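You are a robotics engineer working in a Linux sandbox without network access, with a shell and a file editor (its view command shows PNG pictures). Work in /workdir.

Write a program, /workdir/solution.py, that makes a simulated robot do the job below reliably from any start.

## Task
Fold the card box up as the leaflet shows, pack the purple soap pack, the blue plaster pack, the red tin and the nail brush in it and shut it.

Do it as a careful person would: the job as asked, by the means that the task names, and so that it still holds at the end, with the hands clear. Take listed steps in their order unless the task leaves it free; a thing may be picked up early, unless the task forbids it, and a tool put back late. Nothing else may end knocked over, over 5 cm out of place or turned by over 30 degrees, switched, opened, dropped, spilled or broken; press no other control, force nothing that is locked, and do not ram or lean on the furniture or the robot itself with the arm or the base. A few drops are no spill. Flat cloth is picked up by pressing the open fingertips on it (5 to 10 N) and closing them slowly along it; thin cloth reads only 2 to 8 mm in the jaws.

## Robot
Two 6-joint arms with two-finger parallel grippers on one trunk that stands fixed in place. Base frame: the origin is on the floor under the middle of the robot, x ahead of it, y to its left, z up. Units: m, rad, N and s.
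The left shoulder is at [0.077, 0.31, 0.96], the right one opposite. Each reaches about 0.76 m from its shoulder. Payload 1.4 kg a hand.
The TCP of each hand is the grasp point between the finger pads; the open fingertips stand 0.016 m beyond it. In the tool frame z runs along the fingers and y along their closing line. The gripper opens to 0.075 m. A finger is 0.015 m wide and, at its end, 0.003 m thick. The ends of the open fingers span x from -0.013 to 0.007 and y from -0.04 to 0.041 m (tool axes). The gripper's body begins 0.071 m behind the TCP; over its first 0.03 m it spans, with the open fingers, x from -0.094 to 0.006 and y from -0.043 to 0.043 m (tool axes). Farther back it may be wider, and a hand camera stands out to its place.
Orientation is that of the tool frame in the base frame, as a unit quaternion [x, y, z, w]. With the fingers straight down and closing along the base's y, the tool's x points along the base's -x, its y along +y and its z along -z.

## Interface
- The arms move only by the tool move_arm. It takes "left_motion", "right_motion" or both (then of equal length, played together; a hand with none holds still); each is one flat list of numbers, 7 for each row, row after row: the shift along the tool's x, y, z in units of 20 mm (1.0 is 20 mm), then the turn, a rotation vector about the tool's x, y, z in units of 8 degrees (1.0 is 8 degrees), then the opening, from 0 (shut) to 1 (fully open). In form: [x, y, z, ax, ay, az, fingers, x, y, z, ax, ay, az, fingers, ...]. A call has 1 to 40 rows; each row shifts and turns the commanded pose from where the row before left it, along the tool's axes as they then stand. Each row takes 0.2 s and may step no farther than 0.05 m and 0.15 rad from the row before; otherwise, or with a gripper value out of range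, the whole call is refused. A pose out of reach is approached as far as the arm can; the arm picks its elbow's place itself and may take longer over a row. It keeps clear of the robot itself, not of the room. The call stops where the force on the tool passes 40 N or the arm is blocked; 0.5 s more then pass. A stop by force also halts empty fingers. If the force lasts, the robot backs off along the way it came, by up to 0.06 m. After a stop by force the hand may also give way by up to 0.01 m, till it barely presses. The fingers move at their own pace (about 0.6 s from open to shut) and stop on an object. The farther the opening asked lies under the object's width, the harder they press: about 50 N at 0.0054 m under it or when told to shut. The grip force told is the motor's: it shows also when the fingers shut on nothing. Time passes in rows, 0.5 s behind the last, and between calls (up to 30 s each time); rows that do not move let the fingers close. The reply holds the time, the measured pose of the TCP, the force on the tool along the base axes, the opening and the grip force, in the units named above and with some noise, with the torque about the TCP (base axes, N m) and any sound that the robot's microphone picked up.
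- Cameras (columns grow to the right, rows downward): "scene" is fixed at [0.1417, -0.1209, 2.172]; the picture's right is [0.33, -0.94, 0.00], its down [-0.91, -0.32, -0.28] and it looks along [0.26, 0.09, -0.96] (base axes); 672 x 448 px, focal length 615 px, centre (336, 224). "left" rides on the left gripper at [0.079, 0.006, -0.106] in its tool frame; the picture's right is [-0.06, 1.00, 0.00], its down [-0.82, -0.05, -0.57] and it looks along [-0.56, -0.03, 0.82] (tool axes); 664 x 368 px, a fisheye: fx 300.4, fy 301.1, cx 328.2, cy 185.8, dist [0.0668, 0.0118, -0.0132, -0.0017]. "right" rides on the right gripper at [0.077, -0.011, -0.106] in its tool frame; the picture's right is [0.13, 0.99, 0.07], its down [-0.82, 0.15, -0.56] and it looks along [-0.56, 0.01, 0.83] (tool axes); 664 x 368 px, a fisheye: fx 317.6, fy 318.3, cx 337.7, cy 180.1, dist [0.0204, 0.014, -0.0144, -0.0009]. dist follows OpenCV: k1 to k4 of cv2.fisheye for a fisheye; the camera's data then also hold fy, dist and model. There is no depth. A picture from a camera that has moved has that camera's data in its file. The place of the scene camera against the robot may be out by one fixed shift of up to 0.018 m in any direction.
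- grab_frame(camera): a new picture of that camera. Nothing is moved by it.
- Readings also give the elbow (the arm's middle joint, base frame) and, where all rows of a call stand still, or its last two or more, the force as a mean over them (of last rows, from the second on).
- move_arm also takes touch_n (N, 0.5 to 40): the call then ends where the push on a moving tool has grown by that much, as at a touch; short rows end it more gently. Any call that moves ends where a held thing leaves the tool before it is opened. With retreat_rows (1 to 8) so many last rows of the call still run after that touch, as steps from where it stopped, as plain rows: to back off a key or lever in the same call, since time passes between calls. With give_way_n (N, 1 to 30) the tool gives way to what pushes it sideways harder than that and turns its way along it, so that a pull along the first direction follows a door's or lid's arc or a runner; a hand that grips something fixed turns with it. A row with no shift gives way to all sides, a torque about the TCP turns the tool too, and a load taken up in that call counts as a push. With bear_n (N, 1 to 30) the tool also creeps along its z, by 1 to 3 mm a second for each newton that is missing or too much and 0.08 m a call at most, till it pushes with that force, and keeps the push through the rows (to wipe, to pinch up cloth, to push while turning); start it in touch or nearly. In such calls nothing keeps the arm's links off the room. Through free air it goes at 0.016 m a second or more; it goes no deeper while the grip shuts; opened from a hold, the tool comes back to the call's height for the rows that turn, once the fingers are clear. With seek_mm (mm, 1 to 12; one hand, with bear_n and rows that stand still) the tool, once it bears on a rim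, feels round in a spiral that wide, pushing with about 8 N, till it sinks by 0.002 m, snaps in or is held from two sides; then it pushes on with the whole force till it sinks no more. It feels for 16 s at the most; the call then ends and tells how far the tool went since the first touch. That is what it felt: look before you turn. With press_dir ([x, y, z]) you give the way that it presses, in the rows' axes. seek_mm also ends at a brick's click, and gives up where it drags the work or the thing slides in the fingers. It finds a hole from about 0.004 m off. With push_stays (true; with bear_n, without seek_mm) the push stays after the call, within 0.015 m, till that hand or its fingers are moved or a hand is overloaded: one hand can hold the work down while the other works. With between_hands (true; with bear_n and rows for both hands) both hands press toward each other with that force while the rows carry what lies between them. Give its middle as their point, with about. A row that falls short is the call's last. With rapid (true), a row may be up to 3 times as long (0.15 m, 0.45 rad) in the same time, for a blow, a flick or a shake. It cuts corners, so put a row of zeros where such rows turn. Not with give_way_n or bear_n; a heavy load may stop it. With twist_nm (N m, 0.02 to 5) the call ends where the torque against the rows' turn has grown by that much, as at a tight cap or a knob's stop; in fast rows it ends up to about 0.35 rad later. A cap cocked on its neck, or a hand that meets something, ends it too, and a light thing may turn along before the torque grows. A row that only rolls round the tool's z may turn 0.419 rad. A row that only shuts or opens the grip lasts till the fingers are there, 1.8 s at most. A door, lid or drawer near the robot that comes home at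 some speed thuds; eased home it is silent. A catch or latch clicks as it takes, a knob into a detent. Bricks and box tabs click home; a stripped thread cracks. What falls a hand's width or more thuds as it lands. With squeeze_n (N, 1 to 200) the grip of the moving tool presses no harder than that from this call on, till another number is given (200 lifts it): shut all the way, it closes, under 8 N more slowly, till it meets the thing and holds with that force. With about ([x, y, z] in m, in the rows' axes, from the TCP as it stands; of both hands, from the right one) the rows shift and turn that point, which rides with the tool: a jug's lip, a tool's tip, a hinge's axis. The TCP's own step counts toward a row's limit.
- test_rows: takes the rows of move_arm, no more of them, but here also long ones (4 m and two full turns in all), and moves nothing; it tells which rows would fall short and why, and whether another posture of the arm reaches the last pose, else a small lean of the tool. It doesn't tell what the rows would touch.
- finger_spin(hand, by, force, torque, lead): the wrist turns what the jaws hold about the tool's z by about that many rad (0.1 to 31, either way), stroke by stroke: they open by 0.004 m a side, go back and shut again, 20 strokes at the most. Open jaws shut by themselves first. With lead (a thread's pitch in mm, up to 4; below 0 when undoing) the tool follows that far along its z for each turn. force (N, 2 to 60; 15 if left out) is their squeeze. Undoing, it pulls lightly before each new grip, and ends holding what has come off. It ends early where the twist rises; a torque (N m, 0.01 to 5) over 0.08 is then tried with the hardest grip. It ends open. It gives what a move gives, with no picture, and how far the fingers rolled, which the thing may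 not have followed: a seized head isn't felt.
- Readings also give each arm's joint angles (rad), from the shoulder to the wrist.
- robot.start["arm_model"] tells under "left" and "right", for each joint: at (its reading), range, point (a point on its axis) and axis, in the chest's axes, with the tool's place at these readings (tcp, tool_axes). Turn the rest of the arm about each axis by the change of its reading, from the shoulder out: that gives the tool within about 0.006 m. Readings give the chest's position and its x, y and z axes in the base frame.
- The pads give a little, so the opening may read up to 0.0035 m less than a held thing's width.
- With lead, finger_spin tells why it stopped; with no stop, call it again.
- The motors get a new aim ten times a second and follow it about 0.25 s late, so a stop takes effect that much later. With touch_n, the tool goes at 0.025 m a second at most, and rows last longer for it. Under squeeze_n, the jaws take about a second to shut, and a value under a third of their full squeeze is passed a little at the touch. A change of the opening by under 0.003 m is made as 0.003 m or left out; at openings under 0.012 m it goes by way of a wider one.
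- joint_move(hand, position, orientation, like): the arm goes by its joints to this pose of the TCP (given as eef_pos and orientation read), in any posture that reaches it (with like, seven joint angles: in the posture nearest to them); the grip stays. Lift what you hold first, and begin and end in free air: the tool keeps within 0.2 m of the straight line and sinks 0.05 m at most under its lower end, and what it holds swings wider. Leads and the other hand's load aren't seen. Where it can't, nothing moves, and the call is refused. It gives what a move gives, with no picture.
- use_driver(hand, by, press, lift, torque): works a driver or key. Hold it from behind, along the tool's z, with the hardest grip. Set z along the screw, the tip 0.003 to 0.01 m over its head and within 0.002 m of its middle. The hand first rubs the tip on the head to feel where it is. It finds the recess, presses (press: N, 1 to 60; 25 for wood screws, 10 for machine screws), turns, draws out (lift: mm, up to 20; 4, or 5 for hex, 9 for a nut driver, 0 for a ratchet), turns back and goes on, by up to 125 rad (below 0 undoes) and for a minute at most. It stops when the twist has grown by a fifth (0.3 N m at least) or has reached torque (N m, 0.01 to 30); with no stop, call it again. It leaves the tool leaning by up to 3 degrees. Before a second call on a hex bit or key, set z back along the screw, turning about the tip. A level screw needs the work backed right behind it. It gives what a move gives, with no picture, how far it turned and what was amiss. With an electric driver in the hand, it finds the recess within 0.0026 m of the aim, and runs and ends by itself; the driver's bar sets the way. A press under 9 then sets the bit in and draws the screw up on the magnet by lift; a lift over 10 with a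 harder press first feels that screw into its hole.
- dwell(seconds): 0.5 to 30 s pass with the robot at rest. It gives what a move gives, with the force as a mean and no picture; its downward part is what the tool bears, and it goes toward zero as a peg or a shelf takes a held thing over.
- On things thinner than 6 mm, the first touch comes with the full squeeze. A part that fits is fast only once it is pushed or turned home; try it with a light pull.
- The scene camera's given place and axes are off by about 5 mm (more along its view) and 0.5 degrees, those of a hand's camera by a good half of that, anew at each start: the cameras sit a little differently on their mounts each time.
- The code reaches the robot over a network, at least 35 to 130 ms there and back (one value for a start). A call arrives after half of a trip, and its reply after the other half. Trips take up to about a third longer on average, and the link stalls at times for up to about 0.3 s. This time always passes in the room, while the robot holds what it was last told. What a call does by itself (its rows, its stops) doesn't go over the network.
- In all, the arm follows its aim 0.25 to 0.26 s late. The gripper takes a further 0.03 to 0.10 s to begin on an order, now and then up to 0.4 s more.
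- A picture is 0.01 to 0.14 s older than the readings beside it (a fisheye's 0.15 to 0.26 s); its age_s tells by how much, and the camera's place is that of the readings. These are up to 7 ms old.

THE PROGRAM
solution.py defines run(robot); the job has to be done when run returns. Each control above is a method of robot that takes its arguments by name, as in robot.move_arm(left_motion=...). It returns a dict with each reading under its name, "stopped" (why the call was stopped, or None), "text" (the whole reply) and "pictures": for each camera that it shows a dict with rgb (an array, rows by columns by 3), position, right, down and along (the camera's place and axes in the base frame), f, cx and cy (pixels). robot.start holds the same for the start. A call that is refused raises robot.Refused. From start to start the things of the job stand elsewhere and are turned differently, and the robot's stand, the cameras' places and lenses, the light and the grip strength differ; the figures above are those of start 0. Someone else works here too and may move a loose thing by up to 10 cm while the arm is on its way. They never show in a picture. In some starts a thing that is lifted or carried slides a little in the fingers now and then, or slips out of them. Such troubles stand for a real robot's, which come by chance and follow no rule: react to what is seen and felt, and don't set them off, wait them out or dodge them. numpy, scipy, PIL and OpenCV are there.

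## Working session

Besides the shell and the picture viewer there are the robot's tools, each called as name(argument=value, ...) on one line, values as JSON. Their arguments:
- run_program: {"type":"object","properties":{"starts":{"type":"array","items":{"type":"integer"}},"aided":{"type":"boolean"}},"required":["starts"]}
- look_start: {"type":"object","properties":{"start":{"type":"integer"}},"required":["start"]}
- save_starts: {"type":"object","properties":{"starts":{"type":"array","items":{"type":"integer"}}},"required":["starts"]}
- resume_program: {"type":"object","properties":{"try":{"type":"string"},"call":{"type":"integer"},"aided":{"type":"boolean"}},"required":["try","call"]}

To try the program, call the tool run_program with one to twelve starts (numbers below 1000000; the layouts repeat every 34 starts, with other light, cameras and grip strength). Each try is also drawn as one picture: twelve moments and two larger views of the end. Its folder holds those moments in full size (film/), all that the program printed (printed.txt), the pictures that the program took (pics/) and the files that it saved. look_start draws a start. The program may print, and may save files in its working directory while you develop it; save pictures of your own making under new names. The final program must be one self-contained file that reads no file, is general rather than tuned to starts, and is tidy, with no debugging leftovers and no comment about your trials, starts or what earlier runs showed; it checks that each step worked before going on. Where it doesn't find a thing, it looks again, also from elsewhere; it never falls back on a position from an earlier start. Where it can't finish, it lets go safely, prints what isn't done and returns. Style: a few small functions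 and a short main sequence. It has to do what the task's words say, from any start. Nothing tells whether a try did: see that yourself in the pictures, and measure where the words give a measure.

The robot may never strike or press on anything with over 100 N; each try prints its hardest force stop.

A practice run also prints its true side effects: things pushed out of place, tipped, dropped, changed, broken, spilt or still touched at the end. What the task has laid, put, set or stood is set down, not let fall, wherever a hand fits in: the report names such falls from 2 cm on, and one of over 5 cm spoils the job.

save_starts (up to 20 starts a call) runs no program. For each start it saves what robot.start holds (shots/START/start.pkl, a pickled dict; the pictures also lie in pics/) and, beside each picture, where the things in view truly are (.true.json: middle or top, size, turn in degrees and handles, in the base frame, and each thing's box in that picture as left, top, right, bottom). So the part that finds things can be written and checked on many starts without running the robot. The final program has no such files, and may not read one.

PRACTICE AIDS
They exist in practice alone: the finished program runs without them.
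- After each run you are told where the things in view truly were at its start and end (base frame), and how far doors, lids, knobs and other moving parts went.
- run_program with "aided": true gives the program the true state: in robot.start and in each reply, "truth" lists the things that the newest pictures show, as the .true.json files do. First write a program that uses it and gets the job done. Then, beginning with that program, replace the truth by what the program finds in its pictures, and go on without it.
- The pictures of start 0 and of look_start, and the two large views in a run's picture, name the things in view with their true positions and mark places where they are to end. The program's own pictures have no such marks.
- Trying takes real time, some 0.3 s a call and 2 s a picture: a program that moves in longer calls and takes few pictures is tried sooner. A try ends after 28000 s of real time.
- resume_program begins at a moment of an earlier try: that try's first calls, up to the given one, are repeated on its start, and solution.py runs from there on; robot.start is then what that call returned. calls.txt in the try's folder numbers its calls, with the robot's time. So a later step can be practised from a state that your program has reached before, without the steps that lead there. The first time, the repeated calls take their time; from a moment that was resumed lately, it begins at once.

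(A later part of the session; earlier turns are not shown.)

```bash
cd /workdir/dev; cat src/40_sight.py src/45_items.py src/47_table.py
```

```text
# ---------------------------------------------------------------- pictures

GREEN, WARM, BRIGHT, RED = range(4)  # the layers of a view


def edge_marks(gap=8):
    """Points along all panels' outlines, with the panel's number and the direction that leads off it."""
    marks = []
    for number, outline in enumerate(OUTLINE.values()):
        for a, b in zip(outline, np.roll(outline, 1, axis=0)):
            out, count = unit(np.cross(b - a, Z)), int(length(b - a) / gap)
            out *= np.sign(out @ (a - outline.mean(0)))
            marks += [(number, a + (b - a) * (k + 0.5) / count, out) for k in range(count)]
    return map(np.array, zip(*marks))


MARK_PANEL, MARK_POINT, MARK_OUT = edge_marks()
SLABS = np.array([(outline.min(0) - HALF * Z, outline.max(0) + HALF * Z) for outline in OUTLINE.values()])


def each(frames, points, weight=1):
    """Every point (weight 1) or direction (weight 0) carried by its own frame."""
    return np.einsum("nij,nj->ni", frames[:, :3, :3], points) + weight * frames[:, :3, 3]


def first_hit(eye, points, frames, margin=0):
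    """How far the rays from the eye through these points go till they meet each panel."""
    back = inverse(frames)
    start, rays = carry(back, eye)[:, None], unit(points - eye) @ np.swapaxes(back[:, :3, :3], 1, 2) + 1e-9
    low, high = (SLABS[:, :1] - margin - start) / rays, (SLABS[:, 1:] + margin - start) / rays
    enter, leave = np.minimum(low, high).max(-1), np.maximum(low, high).min(-1)
    return np.where((enter < leave) & (enter > 0), enter, np.inf)


class View:
    """A picture, as colour ratios that don't depend on the light, and the pose of its camera."""

    def __init__(self, picture):
        self.lens, self.pose = picture, np.eye(4)
        self.pose[:3] = np.c_[picture["right"], picture["down"], picture["along"], 1000 * np.array(picture["position"])]
        rgb = cv2.GaussianBlur(picture["rgb"].astype(np.float32), (0, 0), 0.7)
        r, g, b = np.moveaxis(np.log(rgb + 8), -1, 0)
        self.layers = np.dstack([2 * g - r - b, r - b, g, rgb[..., 0] - rgb[..., 1]])

    def pixels(self, points, pose=None):
        x, y, z = np.moveaxis(carry(inverse(self.pose if pose is None else pose), points), -1, 0)
        lens, scale = self.lens, 1 / np.maximum(z, 1)
        if "dist" in lens:
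            off = np.hypot(x, y) + 1e-9
            angle = np.minimum(np.arctan2(off, z), 1.4)
            scale = angle * np.polyval([*lens["dist"][::-1], 1], angle**2) / off
        return np.stack([lens["cx"] + lens["f"] * scale * x, lens["cy"] + lens.get("fy", lens["f"]) * scale * y], axis=-1) - 0.5

    def at(self, pixels):
        """The layers at these pixels (a table of them); not a number outside the picture."""
        return cv2.remap(self.layers, pixels.astype(np.float32), None, cv2.INTER_LINEAR, borderValue=(np.nan,) * 4)

    def edges(self, pose, frames):
        """The card's edges in sight: panel, point on it, point in the room, the way off the edge, and whether card lies behind."""
        frame, eye = frames[MARK_PANEL], pose[:3, 3]
        out, ray = each(frame, MARK_OUT, 0), each(frame, MARK_POINT) - eye
        across = unit(np.cross(np.cross(out, frame[:, :3, 2]), ray))
        across *= np.sign((across * out).sum(-1))[:, None]
        local = MARK_POINT + np.where((across * frame[:, :3, 2]).sum(-1) > 0, HALF, frame[:, 2, 2] - HALF)[:, None] * Z
        points = each(frame, local)
        hits = first_hit(eye, points + across * (1 + 2 * length(ray) / self.lens["f"])[:, None], frames)
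        hits[MARK_PANEL, np.arange(len(points))] = np.inf
        behind, inner = frames[hits.argmin(0)], np.isfinite(hits.min(0))
        apart = abs(((points - behind[:, :3, 3]) * behind[:, :3, 2]).sum(-1)) > 8
        seen = ~inner | apart & (hits.min(0) > length(ray))
        return MARK_PANEL[seen], local[seen], points[seen], across[seen], inner[seen]

    def match(self, pose, frames, reach):
        """Seek each edge within reach (mm). Gives how well they agree, and a function that tells the misses (pixels) of another state."""
        panel, local, points, across, inner = self.edges(pose, frames)
        middle = self.pixels(points, pose)
        normal = self.pixels(points + across, pose) - middle
        pitch, normal = np.maximum(length(normal) * reach / 10, 0.8), unit(normal)
        line = self.at(middle[:, None] + (pitch[:, None] * np.arange(-13, 14))[..., None] * normal[:, None])
        change = np.nan_to_num(line[:, 6:] - line[:, :-6])
        to_table = np.minimum(change[..., GREEN] / 0.15, -change[..., WARM] / 0.25)
        on_card = (np.minimum(line[:, 6:], line[:, :-6])[..., RED] > 6) & (abs(change[..., WARM]) < 0.3)
        strength = np.where(inner[:, None], abs(change[..., BRIGHT]) / 0.2 * on_card, to_table)
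        slope = np.nan_to_num(np.where(inner[:, None], np.diff(line[..., BRIGHT]), np.minimum(np.diff(line[..., RED]), 0))) ** 2
        spot = np.argmax(np.minimum(strength, 2) * (1 - np.linspace(-0.7, 0.7, 21) ** 2), axis=1)[:, None]
        near = spot + np.arange(6)
        weights = np.take_along_axis(slope, near, 1) + 1e-9
        offset = pitch * (np.average(near, 1, weights) - 12.5)
        trust = np.clip(2 * np.take_along_axis(strength, spot, 1)[:, 0] - 0.8, 0, 1)
        agreement = trust * np.exp(-(offset / (2.5 * pitch)) ** 2)
        use, weight = trust > 0, trust * np.where(inner, 0.4, 1)

        def misses(pose, frames):
            moved = self.pixels(each(frames[panel[use]], local[use]), pose) - middle[use]
            miss = (moved * normal[use]).sum(-1) - offset[use]
            return weight[use] * miss / np.hypot(1.5 * pitch[use], miss)

        misses.dev = dict(panel=panel, local=local, middle=middle, normal=normal, offset=offset, trust=trust, inner=inner, points=points)
        return agreement, misses


def stacked(place, angles):
    return np.array(list(panel_frames(place, angles).values()))


def agreement(views, place, angles, reach=4):
    frames = stacked(place, angles)
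    return sum(view.match(view.pose, frames, reach)[0].sum() for view in views)


def adjust(views, model, spread, reaches):
    """The values (expected within spread) for which model(values), camera poses and panel frames, best fits the views; their covariance."""
    values = np.zeros(len(spread))
    for reach in reaches:
        poses, frames = model(values * spread)
        matches = [view.match(pose, frames, reach)[1] for view, pose in zip(views, poses)]

        def misses(values):
            poses, frames = model(values * spread)
            return np.concatenate([2 * match(pose, frames) for match, pose in zip(matches, poses)] + [values])

        fit = least_squares(misses, values, max_nfev=5)
        values = fit.x
    return values * spread, inverse(fit.jac.T @ fit.jac) * np.outer(spread, spread)


def search(probes, place, spans, steps, contrast):
    """The place, within spans of x, y and turn from this one, where the probes (a view, points inside, points outside) show most contrast."""

    def score(places):
        pairs = [[view.at(view.pixels(carry(places, points))) for points in pair] for view, *pair in probes if len(pair[0])]
        return sum(np.clip(np.nan_to_num(contrast(a - b)), -0.3, 1).mean(-1) for a, b in pairs)

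    spans, steps = np.array(spans, float), np.array(steps, float)
    for _ in range(3):
        dx, dy, yaw = np.array(list(product(*(np.arange(-span, span + 1e-3, gap) for span, gap in zip(spans, steps))))).T
        places = shift(dx, dy) @ place @ turn(Z, yaw)
        scores = np.concatenate([score(part) for part in np.array_split(places, len(places) // 1000 + 1)])
        place, spans, steps = places[np.argmax(scores)], np.minimum(spans, 1.5 * steps), steps / 2
    return place


def seek_card(views, place, angles, spans, gap):
    """A rough search for the blank, folded by these angles."""
    probes = []
    for view in views:
        *_, points, across, inner = view.edges(inverse(place) @ view.pose, stacked(np.eye(4), angles))
        probes.append((view, *((points + way * gap * across)[~inner][::3] for way in (-0.7, 0.7))))
    return search(probes, place, spans, (gap, gap, 0.3 * gap), lambda d: np.minimum(-d[..., GREEN] / 0.15, d[..., WARM] / 0.25))


def align(view, place):
    """From one view of the flat blank near this place: how many edge points agree, the camera's pose against the blank, its covariance."""
    pose, flat = inverse(place) @ view.pose, stacked(np.eye(4), {})
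    values, doubt = adjust([view], lambda v: ([pose @ nudge(v[:3], v[3:])], flat), np.repeat((20.0, 4), 3), (30, 16, 8, 4, 2))
    pose = pose @ nudge(values[:3], values[3:])
    return view.match(pose, flat, 2)[0].sum(), pose, doubt


def refine(views, place, angles):
    """Fit place and angles to the views, of which all but the first may be a little off. Gives the agreement, too."""
    loose = [name for name in angles if abs(angles[name]) > 2]

    def state(v):
        return shift(*v[:3]) @ place @ turn(Z, v[3]), angles | {name: angles[name] + more for name, more in zip(loose, v[4:])}

    def model(v):
        return [view.pose @ nudge(*off) for view, off in zip(views, v[4 + len(loose):].reshape(-1, 2, 3))], stacked(*state(v))

    slips = [(0.3, 0.15)] + [(1.5, 0.15)] * (len(views) - 1)
    values, _ = adjust(views, model, np.r_[8, 8, 1, 3, [4] * len(loose), np.repeat(slips, 3)], (12, 6, 3))
    poses, frames = model(values)
    return sum(view.match(pose, frames, 3)[0].sum() for view, pose in zip(views, poses)), *state(values)


def track(views, place, angles, changed):
    """The blank's place and angles, from where they are expected or, if it fits better, from wherever the blank has got to."""
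    fits = []
    for start in (place, seek_card(views, place, angles, (132, 132, 54), 12)):
        if fits and length(stacked(start, angles)[:, :3, 3] - stacked(*fits[0][1:])[:, :3, 3]).max() < 10:
            break
        fit = refine(views, start, angles)
        for name in changed:
            _, at, now = fit
            best = max([now[name], *range(0, 130, 4)], key=lambda angle: agreement(views, at, now | {name: angle}) + 3 * (angle == now[name]))
            if best != now[name]:
                fit = refine(views, at, now | {name: best})
        fits.append(fit)
    return max(fits, key=lambda fit: fit[0])[1:]


# ---------------------------------------------------------------- the things to pack

TALL = 22
KINDS = {  # usual length and width, and a test of how much greener, warmer and brighter than the table a spot is
    "soap pack": ((73, 47), lambda green, warm, bright: (green < -0.72) & (warm > -0.55) & (warm < 0.1 - 0.35 * green) & (bright < 0)),
    "plaster pack": ((74, 47), lambda green, warm, bright: (warm < -0.6) & (green > 0.8 * warm)),
    "tin": ((51, 51), lambda green, warm, bright: (green < -0.75) & (warm > 0.1 - 0.45 * green)),
    "nail brush": ((82, 32), lambda green, warm, bright: (warm - green > 0.3) & (warm > 0.02) & (green > -0.7) & (bright + warm > -0.1)),
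}
COMPASS = np.array([cos(np.arange(360)), sin(np.arange(360))])


def ground(middle, across, pitch):
    """A level mesh of points."""
    x, y = np.meshgrid(*(np.arange(-half, half + 1, pitch) for half in across), indexing="ij")
    return np.dstack([x, y, 0 * x]) + middle


def tints(view, points):
    """How much greener, warmer and brighter than the table these points look."""
    spots = view.at(view.pixels(ground((500, 0, points[0, 0, 2]), (250, 450), 10))).reshape(-1, 4)
    spots = spots[spots[:, BRIGHT] > 4]
    usual = np.median(spots[spots[:, RED] <= 0.6 * np.percentile(spots[:, RED], 3)], axis=0) if len(spots) else np.nan
    return np.moveaxis(view.at(view.pixels(points)) - usual, -1, 0)[:3]


class Item:
    """A thing to pack: its place (the middle of its foot, x along it) and its size."""

    def __init__(self, name):
        self.name, self.place, self.packed = name, None, False
        self.size, self.test = KINDS[name]

    def seek(self, views, points, free):
        """Find it among the free ones of these points, which are at half its height: as a spot of its colour amid the table's."""
        own, table = np.zeros((2, *free.shape))
        for view in views:
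            green, warm, bright = tints(view, points)
            own += cv2.morphologyEx(np.uint8(self.test(green, warm, bright)), cv2.MORPH_CLOSE, np.ones((5, 5)))
            table += np.hypot(green, warm) < 0.16
        share = (own - table) * free / (own + table + 1)
        score = gaussian_filter(share, 3.5) - 0.5 * gaussian_filter(share, 10)
        score *= gaussian_filter(1.0 * (table > own), 12) > 0.3
        self.place = shift(*points.reshape(-1, 3)[np.argmax(score)] - TALL / 2 * Z)
        return score.max() > 0.15

    def measure(self, views, frames):
        """Take its outline from the nearest view that shows it whole. The card's frames tell what isn't the brush."""
        points = ground(self.place[:3, 3], (75, 75), 1)
        for view in sorted(views, key=lambda view: length(view.pose[:3, 3] - self.place[:3, 3]) / view.lens["f"]):
            eye, mask = view.pose[:3, 3], self.test(*tints(view, points))
            mask[mask] = np.isinf(first_hit(eye, points[mask], frames, 2)).all(0)
            mask = cv2.morphologyEx(cv2.morphologyEx(np.uint8(mask), cv2.MORPH_CLOSE, np.ones((5, 5))), cv2.MORPH_OPEN, np.ones((4, 4)))
            labels = cv2.connectedComponents(mask)[1]
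            counts = np.bincount(labels[50:100, 50:100].ravel())[1:]
            if not counts.any():
                continue
            support = ((points[labels == 1 + np.argmax(counts)] - eye)[:, :2] @ COMPASS).max(0)
            low = 12 if self.name == "tin" else 0  # only its lid is red
            support = 1 + np.minimum(*(support * (1 - z / (eye[2] - self.place[2, 3])) for z in (low, TALL - 1)))
            width = support + np.roll(support, 180)
            yaw = np.argmin(width + 1.2 * np.roll(width, -90))
            size = np.array([width[yaw], width[yaw - 90]])
            if (abs(size - KINDS[self.name][0]) < (10, 7)).all():
                self.place, self.size = shift(*eye[:2] + COMPASS @ support / 180, self.place[2, 3]) @ turn(Z, yaw), size
                return True
        return False

    @property
    def wide(self):
        """How far the jaws open to go over it."""
        return min(self.size[1] + 34, JAW)

    def top(self):
        return carry(self.place, [(*self.size * share, TALL) for share in product((-0.5, 0, 0.5), repeat=2)])

    def distance(self, points):
        local, corner = carry(inverse(self.place), points), np.r_[self.size, 2 * TALL] / 2
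        return length(local - np.clip(local, -corner, corner))


# ---------------------------------------------------------------- the table

SHEET = turn(Y, -63)  # the leaflet's face from its foot: x up the page, y across it
PAGE = np.array([[0, -210, -60], [297, 210, 0]])
WIDTH = 1270  # of the table's top, short of its rims


class Table:
    """The table's front edge, its ends along that, and the leaflet that stands on it."""

    def __init__(self, views, height):
        def border(inset):
            up, across = np.linspace(inset, 297 - inset, 12), np.linspace(inset - 210, 210 - inset, 16)
            return carry(SHEET, [(x, y, 0) for x, y in [*product(up, across[[0, -1]]), *product(up[[0, -1]], across)]])

        self.leaflet = search([(view, border(7), border(-10)) for view in views], shift(700, 0, height), (220, 300, 48), (12, 12, 4),
                              lambda d: np.minimum(-d[..., GREEN], 0.2 + d[..., BRIGHT]) / 0.2)
        line = np.linspace(-550 * Y, 450 * Y, 80)
        self.edge = search([(view, line + 8 * X, line - 16 * X) for view in views], shift(270, 0, height), (150, 0, 20), (10, 1, 2),
                           lambda d: np.minimum(d[..., GREEN], 0.2 + d[..., BRIGHT]) / 0.2)
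        self.find_ends(views)

    def find_ends(self, views):
        """How far the table goes to the left and right: to where its green stops."""
        points = carry(self.edge, ground((200, 0, 0), (180, 900), 10))
        off = np.array([np.hypot(*tints(view, points)[:2]) for view in views])
        stops = []
        for outward in (off[..., 90:], off[..., 90::-1]):
            green = outward[..., :-2] < 0.16
            stops.append(gaussian_filter((green & (outward[..., 2:] > outward[..., :-2] + 0.07)).sum((0, 1)) / (green.sum((0, 1)) + 10), 1))
        left = max(range(400, 861, 10), key=lambda y: stops[0][y // 10] + stops[1][(WIDTH - y) // 10])
        self.ends = left, WIDTH - left

    def margin(self, points):
        """How far these points are within the table's rim."""
        x, y, _ = np.moveaxis(carry(inverse(self.edge), points), -1, 0)
        return np.min([x, self.ends[0] - y, self.ends[1] + y], axis=0)

    def takes(self, card, places):
        """Whether the blank, with these points, can be slid through these places: well on the table, clear of leaflet and robot."""
        gaps = self.distance(carry(places, card)).min(-1)
        clear = gaps[-1] > 25 and gaps.min() > min(gaps[0] - 2, 15) and carry(places[-1], card)[:, 0].min() > PLATE[0] - 10
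        return clear and self.margin(carry(places[-1], [0 * Y, 80 * Y])).min() > 45

    def distance(self, points):
        """How far these points are from the leaflet."""
        local = carry(inverse(self.leaflet @ SHEET), points)
        return length(local - np.clip(local, *PAGE))
```

```bash
cd /workdir/dev; cat src/60_bench.py src/65_survey.py src/70_handle.py
```

```text
# ---------------------------------------------------------------- the two arms at the table

TUCKED = np.array([0.0, 0, 5, -12, 0, 0])  # hand drawn in and up
PARKED = np.array([38.0, 0, 0, 0, -20, -80])  # from there, out of the way with the camera on the table's middle
PLATE = (180, np.inf, 895)  # front and top of what the arms stand on
SPAN = 620  # how far out to the sides the arms may go
STANCES = np.array(list(product((5, 20, 35, 50), (-25, 0, 25), range(-105, 106, 35))))  # lean, sway and roll of a pinning hand
CLEAR, AMPLE = 5.0, 14.0  # mm of room (or thirds of a degree to a joint's end) that do, and that are plenty
Plan = namedtuple("Plan", "score arm option way pin")


class Bench:
    """The arms, and what is known of the blank and the table."""

    def __init__(self, robot):
        self.robot, self.arms = robot, [Arm(robot, side) for side in SIDE]
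        self.arms[0].other, self.arms[1].other = self.arms[::-1]
        self.place, self.angles = shift(420, -60, 740), dict(FLAT)
        self.table, self.scene, self.items, self.views = None, None, [Item(name) for name in KINDS], []

    def snap(self, arm):
        """A view from this arm's hand, or with None from the scene camera."""
        camera = arm.side if arm else "scene"
        view = View(self.robot.grab_frame(camera=camera)["pictures"][camera])
        if arm:
            view.joints, view.mount = arm.joints, inverse(link_frames(arm.side, arm.motors)[-1]) @ view.pose
            view.pose = arm.camera(view)
        elif self.scene is not None:
            view.pose = self.scene
        return view

    def look(self, arm, *changed):
        """Find the blank's place, as this hand has it, and its angles; those of the changed creases may be far from what is expected."""
        self.robot.dwell(seconds=0.5)
        self.views = [self.snap(owner) for owner in (arm, arm.other, None)]
        self.place, self.angles = track(self.views, self.place, self.angles, changed)

    def frames(self, state=None, place=np.eye(4)):
        return panel_frames(place, self.angles | (state or {}))

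    def lid_arm(self):
        return max(self.arms, key=lambda arm: SIDE[arm.side] * self.place[1, 1])

    def home(self):
        """Where most steps are easy: in the middle, with the lid turned a little toward the robot."""
        side = SIDE[self.lid_arm().side]
        return shift(420, -60 * side, self.place[2, 3]) @ turn(Z, 90 - 80 * side)

    def room(self, arm, joints, place, state=None, fingers=True, avoid=None):
        """The least room round the arm in these postures: to the table, the robot, the card and the balls to avoid."""
        count = len(RADIUS) - 3 * (not fingers)
        balls, radius = arm.balls(joints)[..., :count, :], RADIUS[:count]
        raised = {k: f for k, f in self.frames(state).items() if carry(f, OUTLINE[k])[:, 2].max() > 6}
        gaps = [card_distance(carry(inverse(place), balls), raised), self.table.distance(balls), SPAN - abs(balls[..., 1]),
                balls[..., 2] - place[2, 3] + 30 * (np.arange(count) >= len(RADIUS) - 3), length(np.maximum(balls - PLATE, 0)),
                length((balls - shoulder(arm.side))[..., :2]) - 70 + np.maximum(balls[..., 2] - 1060, 0)]
        if avoid is not None:
            gaps.append((length(balls[..., None, None, :] - avoid.reshape(-1, len(RADIUS), 3)) - RADIUS).min((-1, -2)) - 15)
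        return (np.min(gaps, axis=0) - radius).min(-1)

    def rate(self, arm, ways, states, place, **checks):
        """The room that each way (poses in the blank's frame, one for each state of the card, further ones for the first) leaves this arm."""
        joints, margin = arm.solve(place @ ways)
        score = np.minimum(3 * margin.min(-1), AMPLE)
        for k, state in zip(range(ways.shape[1]), states + states[:1] * ways.shape[1]):
            ok = score > 0
            if ok.any():
                score[ok] = np.minimum(score[ok], self.room(arm, joints[ok, k], place, state, **checks))
        return score

    def find_pin(self, worker, way, spots, states, place):
        """A pose for the other hand on the first of these spots that leaves the worker its way, or None."""
        arm, avoid = worker.other, worker.balls(worker.solve(place @ way)[0])
        for spot in carry(place, [(*spot, HALF)[:3] for spot in spots]):
            if self.table.margin(spot) > 12:
                tips = inverse(place) @ arm.stance(spot, *STANCES.T)
                score = self.rate(arm, np.stack([tips] * len(states) + [shift(z=80 - tips[0, 2, 3]) @ tips], axis=1), states, place, avoid=avoid)
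                if score.max() > 1.5 * CLEAR:
                    return tips[np.argmax(2 * score - length(STANCES / (20, 20, 100)))]
        return None

    def choose(self, options, way, states, cost, arms=None, may_slide=True, on=(0, 0, 0), spots=()):
        """The best plan for a stroke, with the points "on" over the table and the other hand pinning one of the spots, if any.
        Where nothing suits, the blank is first slid elsewhere."""
        options, arms = list(options), arms or self.arms
        ways, costs = np.array([way(*option) for option in options]), np.array([cost(*option) for option in options])

        def best(place):
            score = np.array([self.rate(arm, ways, states, place, fingers=False) for arm in arms])
            score = np.minimum(score, self.table.margin(carry(place, on)).min())
            order = np.argsort(costs - score + 10 * np.maximum(CLEAR - score, 0), axis=None)[:6]
            for a, k in zip(*np.unravel_index(order, score.shape)):
                if score[a, k] > 0:
                    pin = self.find_pin(arms[a], ways[k], spots, states, place) if spots else None
                    if not spots or pin is not None:
                        return Plan(score[a, k], arms[a], options[k], ways[k], pin)
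            return Plan(0, *[None] * 4)

        for _ in range(3 * may_slide):
            if best(self.place).score >= CLEAR:
                break
            slide(self, self.better_place(lambda place: best(place).score))
        plan = best(self.place)
        if not plan.score:
            raise Trouble("no hand gets there")
        return plan

    def better_place(self, score):
        """A place that the blank can be slid to, near home, with a good score."""
        dx, dy, yaw = np.array(list(product(range(-100, 101, 20), range(-180, 181, 30), range(-56, 57, 8)))).T
        places, card = shift(dx, dy) @ self.home() @ turn(Z, yaw), card_points(self.frames())[::3]
        remote = sum(weight * length(carry(places, card) - carry(at, card)).mean(-1) for weight, at in ((2, self.home()), (1, self.place)))
        best = CLEAR, None
        for place in places[np.argsort(remote)]:
            if self.table.takes(card, between(self.place, place)):
                best = max(best, (score(place), place), key=lambda pair: pair[0])
                if best[0] > AMPLE - 2:
                    break
        if best[1] is None:
            raise Trouble("no place on the table suits")
        return best[1]

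    def travel(self, arm, tip, jaw):
        """Go through free air, drawing the hand in as far as that takes."""
        start, end = arm.goal, arm.solve(tip)[0]
        best = None
        for tuck in (0, 0.2, 0.4, 0.7, 1):
            corners = [start, *(j + tuck * (TUCKED - j) * (0, 1, 1, 1, 1, 0) for j in (start, end)), end]
            path = np.concatenate([np.linspace(a, b, int(abs(b - a).max() / 5) + 2)[1:] for a, b in zip(corners, corners[1:])])
            room = self.room(arm, path, self.place, avoid=arm.other.balls(arm.other.joints))
            if best is None or room.min() > best[0] + 2:
                best = room.min(), path
            if room.min() >= min(25, room[0] - 1, room[-1] - 1):
                break
        arm.move(*(step(pose, jaw) for pose in arm.tip(best[1])), pace=45)

    def park(self, *arms):
        for arm in arms or self.arms:
            rest = TUCKED + PARKED * SIDE[arm.side]
            if abs(arm.goal - rest).max() > 8:
                self.travel(arm, arm.tip(rest), arm.jaw)
            if arm.adrift:
                arm.regain()

    def approach(self, arm, tip, jaw):
        """Bring a hand to this pose over the blank, and see from there that the blank is still in its place."""
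        place = self.place
        self.travel(arm, place @ tip, jaw)
        self.look(arm)
        if length(((self.place - place) @ tip)[:3, 3]) > 20:
            raise Trouble("the box has moved")

    def press(self, arm, pin, force):
        """Bring the shut fingers down to this pose on the blank, and press with this force."""
        if pin is None:
            raise Trouble("no hand gets there")
        card = card_points(self.frames())
        height = card[length(card[:, :2] - pin[:2, 3]) < 25, 2].max(initial=50)
        self.approach(arm, shift(z=height + 30 - pin[2, 3]) @ pin, 2)
        tip = self.place @ pin
        arm.move(step(shift(z=12) @ tip, 2), pace=15)
        arm.move(step(tip, 2), step(tip, 2, self.place[:3, :3] @ force), pace=6)

    def begin(self, plan, jaw, force=-12 * Z):
        """Set the pinning hand, if any, and bring the working hand to the last pose of its way, which is where it starts from."""
        if plan.pin is None:
            self.park(plan.arm.other)
        else:
            self.park(plan.arm)
            self.press(plan.arm.other, plan.pin, force)
            self.angles["tilt"] = self.angles["back"] * (plan.pin[1, 3] > CREASE["back"][1, 3])
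        self.approach(plan.arm, plan.way[-1], jaw)

    def end(self, plan, *changed):
        """Take both hands away and see what has come of a stroke."""
        self.park(plan.arm)
        if plan.pin is not None:
            plan.arm.other.lift()
        self.park()
        self.look(plan.arm, *changed)

    def withdraw(self):
        """Let go and take both hands away, from wherever they are."""
        for arm in self.arms:
            if arm.pose[2, 3] < self.place[2, 3] + 250:
                with suppress(Trouble, self.robot.Refused):
                    arm.move(step(arm.pose, arm.jaw), step(arm.pose, min(arm.width + 20, JAW)), pace=8)
                    arm.move(step(shift(z=20) @ arm.target @ shift(z=-50), arm.jaw), pace=12)
        for arm in self.arms * 2:
            with suppress(Trouble, self.robot.Refused):
                self.park(arm)


# ---------------------------------------------------------------- getting to know the place

SURE = 60  # edge points of the flat blank that have to agree in a view


def find_flat(bench):
    """Find the flat blank and the table round it, from both hands drawn up and the scene camera."""
    for lean in (0, 15, 30):
        for arm in bench.arms:
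            arm.move(*(step(tip, JAW) for tip in arm.tip(np.linspace(arm.goal, TUCKED - lean * np.eye(6)[3], 16))), pace=45)
        for arm in bench.arms:
            arm.regain()
        bench.robot.dwell(seconds=0.5)
        views = [bench.snap(owner) for owner in (None, *bench.arms)]
        fits = [align(view, seek_card([view], bench.place, {}, (180, 280, 180), 20)) for view in views]
        best = np.argmax([fit[0] for fit in fits])
        if fits[best][0] > 1.5 * SURE:
            break
    else:
        raise Trouble("the blank isn't in sight")
    fits = [align(view, seek_card([view], level(views[best].pose @ inverse(fits[best][1])), {}, (60, 60, 12), 20)) for view in views]
    good = [(view, pose) for view, (count, pose, _) in zip(views, fits) if count > SURE]
    bench.place = level(np.mean([view.pose @ inverse(pose) for view, pose in good], axis=0))
    for view, pose in good:
        view.pose = bench.place @ pose
    bench.scene, bench.table = views[0].pose, Table([view for view, _ in good], bench.place[2, 3] - HALF)


def level(frame):
    return shift(*frame[:3, 3]) @ turn(Z, atan(frame[1, 0], frame[0, 0]))


def survey_postures(bench, arm, count):
    """Postures as unlike each other as can be, in all of which the hand's camera sees much of the blank."""
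    spots = carry(bench.place, list(product((-120, 0, 120), range(-200, 341, 90), (80, 140, 200))))
    tips = np.concatenate([arm.stance(spots, *s) for s in product((-15, 0, 20, 45), (-45, -20, 0, 20, 45), range(-100, 101, 40))])
    joints, margin = arm.solve(tips)
    joints = joints[margin > 6]
    joints = joints[arm.sees(joints, card_points(bench.frames(place=bench.place))[::3]) > 0.55]
    joints = joints[bench.room(arm, joints, bench.place, avoid=arm.other.balls(arm.other.joints)) > 40]
    chosen = [arm.joints]
    for _ in range(count):
        chosen.append(joints[np.argmax(length((joints[:, None] - chosen) * (1, 1, 1, 1, 1, 0.6)).min(1))])
    route = [chosen.pop(0)]
    while chosen:
        route.append(chosen.pop(np.argmin(length(chosen - route[-1]))))
    return route


def calibrate(bench, arm):
    """Learn the arm's errors from how the flat blank looks in many postures."""
    shots, errors, spread = [], np.zeros(18), np.repeat((3, 3, 20, 1, 4, 0.3), 3)

    def misses(errors):
        arm.correct(errors * spread)
        gaps = [(weight, inverse(bench.place @ pose) @ arm.camera(view)) for view, pose, weight in shots]
        return np.concatenate([weight @ np.r_[gap[:3, 3], turn_of(gap)] for weight, gap in gaps] + [errors])

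    for joints in survey_postures(bench, arm, 12):
        bench.travel(arm, arm.tip(joints), JAW)
        bench.robot.dwell(seconds=0.5)
        view = bench.snap(arm)
        starts = bench.place, seek_card([view], bench.place, {}, (60, 60, 12), 20)
        count, pose, doubt = max((align(view, start) for start in starts), key=lambda fit: fit[0])
        if count > SURE:
            shots.append((view, pose, np.linalg.cholesky(inverse(doubt + np.diag(np.repeat((0.5, 0.1), 3) ** 2))).T))
            errors = least_squares(misses, errors, loss="soft_l1", max_nfev=12).x
            arm.correct(errors * spread)
    bench.park(arm)
    return len(shots) > 8 and np.percentile(abs(misses(errors)), 90) < 4


def survey(bench):
    """Find the blank and calibrate both arms on it; start again if it is moved meanwhile."""
    for _ in range(3):
        find_flat(bench)
        bench.park()
        if all(calibrate(bench, arm) for arm in bench.arms):
            views = [bench.snap(arm) for arm in bench.arms]
            if all(agreement([view], bench.place, {}) > SURE for view in views):
                return
    raise Trouble("the hands' cameras don't agree on the blank")


def find_items(bench, items):
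    """Look for these items from above, from more places if that doesn't show them all."""
    points = ground((500, 0, bench.table.edge[2, 3] + TALL / 2), (350, 750), 4)
    free = card_distance(points, bench.frames(place=bench.place)) > 10
    free &= (bench.table.distance(points) > 10) & (carry(inverse(bench.table.edge), points)[..., 0] > 0)
    views = [bench.snap(None)]
    for bearings, lean in (((-25, 15), 0), ((-10, 25), 25), ((-45, 0), 15)):
        for arm in bench.arms:
            for bearing in bearings:
                bench.travel(arm, arm.tip(TUCKED + (bearing * SIDE[arm.side], 0, 0, -lean, 0, 0)), JAW)
                bench.robot.dwell(seconds=0.5)
                views.append(bench.snap(arm))
            bench.park(arm)
        bench.table.find_ends(views)
        items = [item for item in items if not (item.seek(views, points, free) and item.measure(views, stacked(bench.place, bench.angles)))]
        if not items:
            return
    raise Trouble(f"the {items[0].name} isn't in sight")


# ---------------------------------------------------------------- handling the blank


def astride(name, along, slant, flip):
    """Poses with the jaws across a crease: inner fingertip at (u, z) from it, that wide open, tilted inward."""
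    style = turn(X, slant) @ turn(Z, -90 * flip) @ DOWN
    return lambda u, z, width, tilt: CREASE[name] @ shift(u, along, z) @ turn(-Y, tilt) @ shift(width / 2) @ style


def meet_edge(bench, arm, name, pose, flip, u, z, width, tilt):
    """Slide the outer fingertip in along the table, a little past (u, z), where it meets the panel's edge and nudges the blank."""
    out = (bench.place @ CREASE[name])[:3, 0]

    def at(back, up, force):
        return step(bench.place @ pose(u + back, z + up, -width, tilt), width, force, flip * width / 2)

    arm.move(at(14, 14, 0 * Z))
    arm.move(at(14, 0, 0 * Z), at(14, 0, -3.5 * Z), pace=5)
    bench.place = shift(z=(arm.pose - arm.target)[2, 3]) @ bench.place
    arm.move(at(12, 0, -0.7 * Z), at(-6, 0, -0.7 * (Z + out)), pace=5)
    arm.insist(-out)
    gone = (carry(arm.pose, flip * width / 2 * Y) - carry(bench.place @ CREASE[name], u * X)) @ out
    bench.place = shift(*gone * out) @ bench.place


def shove(bench, place):
    """Slide the flat blank between two fingertips, one at each end."""
    course, plans = between(np.eye(4), inverse(bench.place) @ place), {}
    for name, arm in (("flap", bench.lid_arm()), ("inner", bench.lid_arm().other)):

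        def way(along, slant, flip, tilt):
            pose = astride(name, along, slant, flip)
            return [*(course @ pose(DEPTH[name], -HALF, -50, tilt)), pose(DEPTH[name] + 14, 70, -50, tilt)]

        options = product((-60, 0, 60) if name == "flap" else (-80, 0, 80), range(-45, 46, 15), (1, -1), (-8, -20))
        plans[name] = bench.choose(options, way, [{}] * 6, lambda along, slant, flip, tilt: abs(along) / 25 + abs(slant) / 15 - tilt / 4, [arm], False)
    for plan in plans.values():
        bench.approach(plan.arm, plan.way[-1], 50)
    for name, (_, arm, (along, slant, flip, tilt), _, _) in plans.items():
        meet_edge(bench, arm, name, astride(name, along, slant, flip), flip, DEPTH[name], -HALF, 50, tilt)
    paths, places = {}, between(bench.place, shift(z=(bench.place - place)[2, 3]) @ place)
    for name, plan in plans.items():
        tips = places @ inverse(bench.place) @ plan.arm.target
        ahead = unit((tips[-1] - tips[0])[:3, 3])
        paths[plan.arm] = [step(tip, 50, ahead - 1.5 * (Z + (at @ CREASE[name])[:3, 0]), 25 * plan.option[2]) for tip, at in zip(tips, places)]
    together(paths, pace=6)
    bench.place = place
    for name, plan in plans.items():
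        plan.arm.move(*(step(shift(*10 * (place @ CREASE[name])[:3, 0] + up * Z) @ plan.arm.target, 50) for up in (2, 70)), pace=10)
    bench.end(plans["flap"])


def clasp(radius, along, slant, flip):
    """The hand's pose, in a panel's frame, when it grips that panel by its faces."""
    return shift(radius, along) @ turn(Y, 90) @ turn(X, slant) @ turn(Z, -90 * flip) @ DOWN


class Grasp:
    """A hand that takes one of these panels by its faces, to lead it through the states course(most) for the first of mosts in reach.
    The jaws come turned as for the first state, and fold the panel that far as they shut."""

    def __init__(self, bench, names, bite, alongs, course, mosts=(0,), may_slide=True, **needs):
        self.bench, self.bite, depth = bench, bite, DEPTH[names[0]]

        def ahead(name):
            return self.states[0].get(name, bench.angles[name]) - bench.angles[name]

        def entry(name):
            return shift(depth - bite / 2 / cos(ahead(name))) @ turn(-Y, ahead(name)) @ shift(bite / 2 - depth)

        def way(name, *style):
            tips = np.array([frames[0][name] @ entry(name)] + [later[name] for later in frames[1:]]) @ clasp(depth - bite, *style)
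            return [*tips, *(tips[[-1, 0]] @ shift(z=-bite - 25))]

        for self.most in mosts:
            self.states = course(self.most)
            frames = [bench.frames(state) for state in [{}] + self.states]
            options = [o for o in product(names, alongs, range(-80, 81, 10), (1, -1)) if o[2] * o[3] <= 50 - ahead(o[0]) / 3]
            with suppress(*[Trouble] * (self.most != mosts[-1])):
                self.plan = bench.choose(options, way, [{}] + self.states, lambda name, along, slant, flip: abs(slant) / 15 + abs(along) / 50,
                                         may_slide=may_slide and self.most == mosts[-1], **needs)
                break
        self.arm, self.name, self.grip = self.plan.arm, self.plan.option[0], clasp(depth - bite, *self.plan.option[1:])
        jaw = 36 + bite * sin(ahead(self.name)) / cos(ahead(self.name))
        bench.begin(self.plan, jaw)
        self.arm.move(step(bench.frames(place=bench.place)[self.name] @ entry(self.name) @ self.grip, jaw), pace=12)
        self.arm.grip(0)
        if self.arm.width < 1:
            raise Trouble("the jaws missed the card")

    def lead(self, states, force=0, at=(0, 0, 0)):
        """Lead the panel through these states, pressing this point of the blank on the table."""
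        place = self.bench.place
        self.arm.move(*(step(self.bench.frames(state, place)[self.name] @ self.grip, 0, -force * Z, at=carry(place, at)) for state in states), pace=7)

    def drop(self, *changed):
        self.arm.release(self.bite + 25)
        self.bench.end(self.plan, *changed)


def slide(bench, place):
    """Bring the blank to another place: by a side wall, if one stands."""
    clear_table(bench, between(bench.place, place))
    walls = [name for name in SIDES if bench.angles[name] > 40]
    if not walls:
        return shove(bench, place)
    stand_level(bench)
    moves = between(np.eye(4), inverse(bench.place) @ place, 4)
    grasp = Grasp(bench, walls, 24, (-40, 0, 40), lambda angle: [dict.fromkeys(walls, angle) | {"tipped": move} for move in moves],
                  (90,) if len(walls) > 1 else (90, 105, 120, 132), may_slide=False)
    grasp.lead(grasp.states)
    bench.place = place
    grasp.drop("tilt")


def stand_level(bench):
    """Press the bottom down, if the box has tipped back on its lid."""
    if bench.angles["tilt"] > 3:
        worker = bench.lid_arm()
        pin = bench.find_pin(worker, inverse(bench.place) @ worker.target, [(0, 0), (30, 0), (-30, 0)], [{"tilt": 0}], bench.place)
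        bench.press(worker.other, pin, -3 * Z)
        bench.angles["tilt"] = 0
        bench.end(Plan(0, worker, None, None, pin), "tilt")
```

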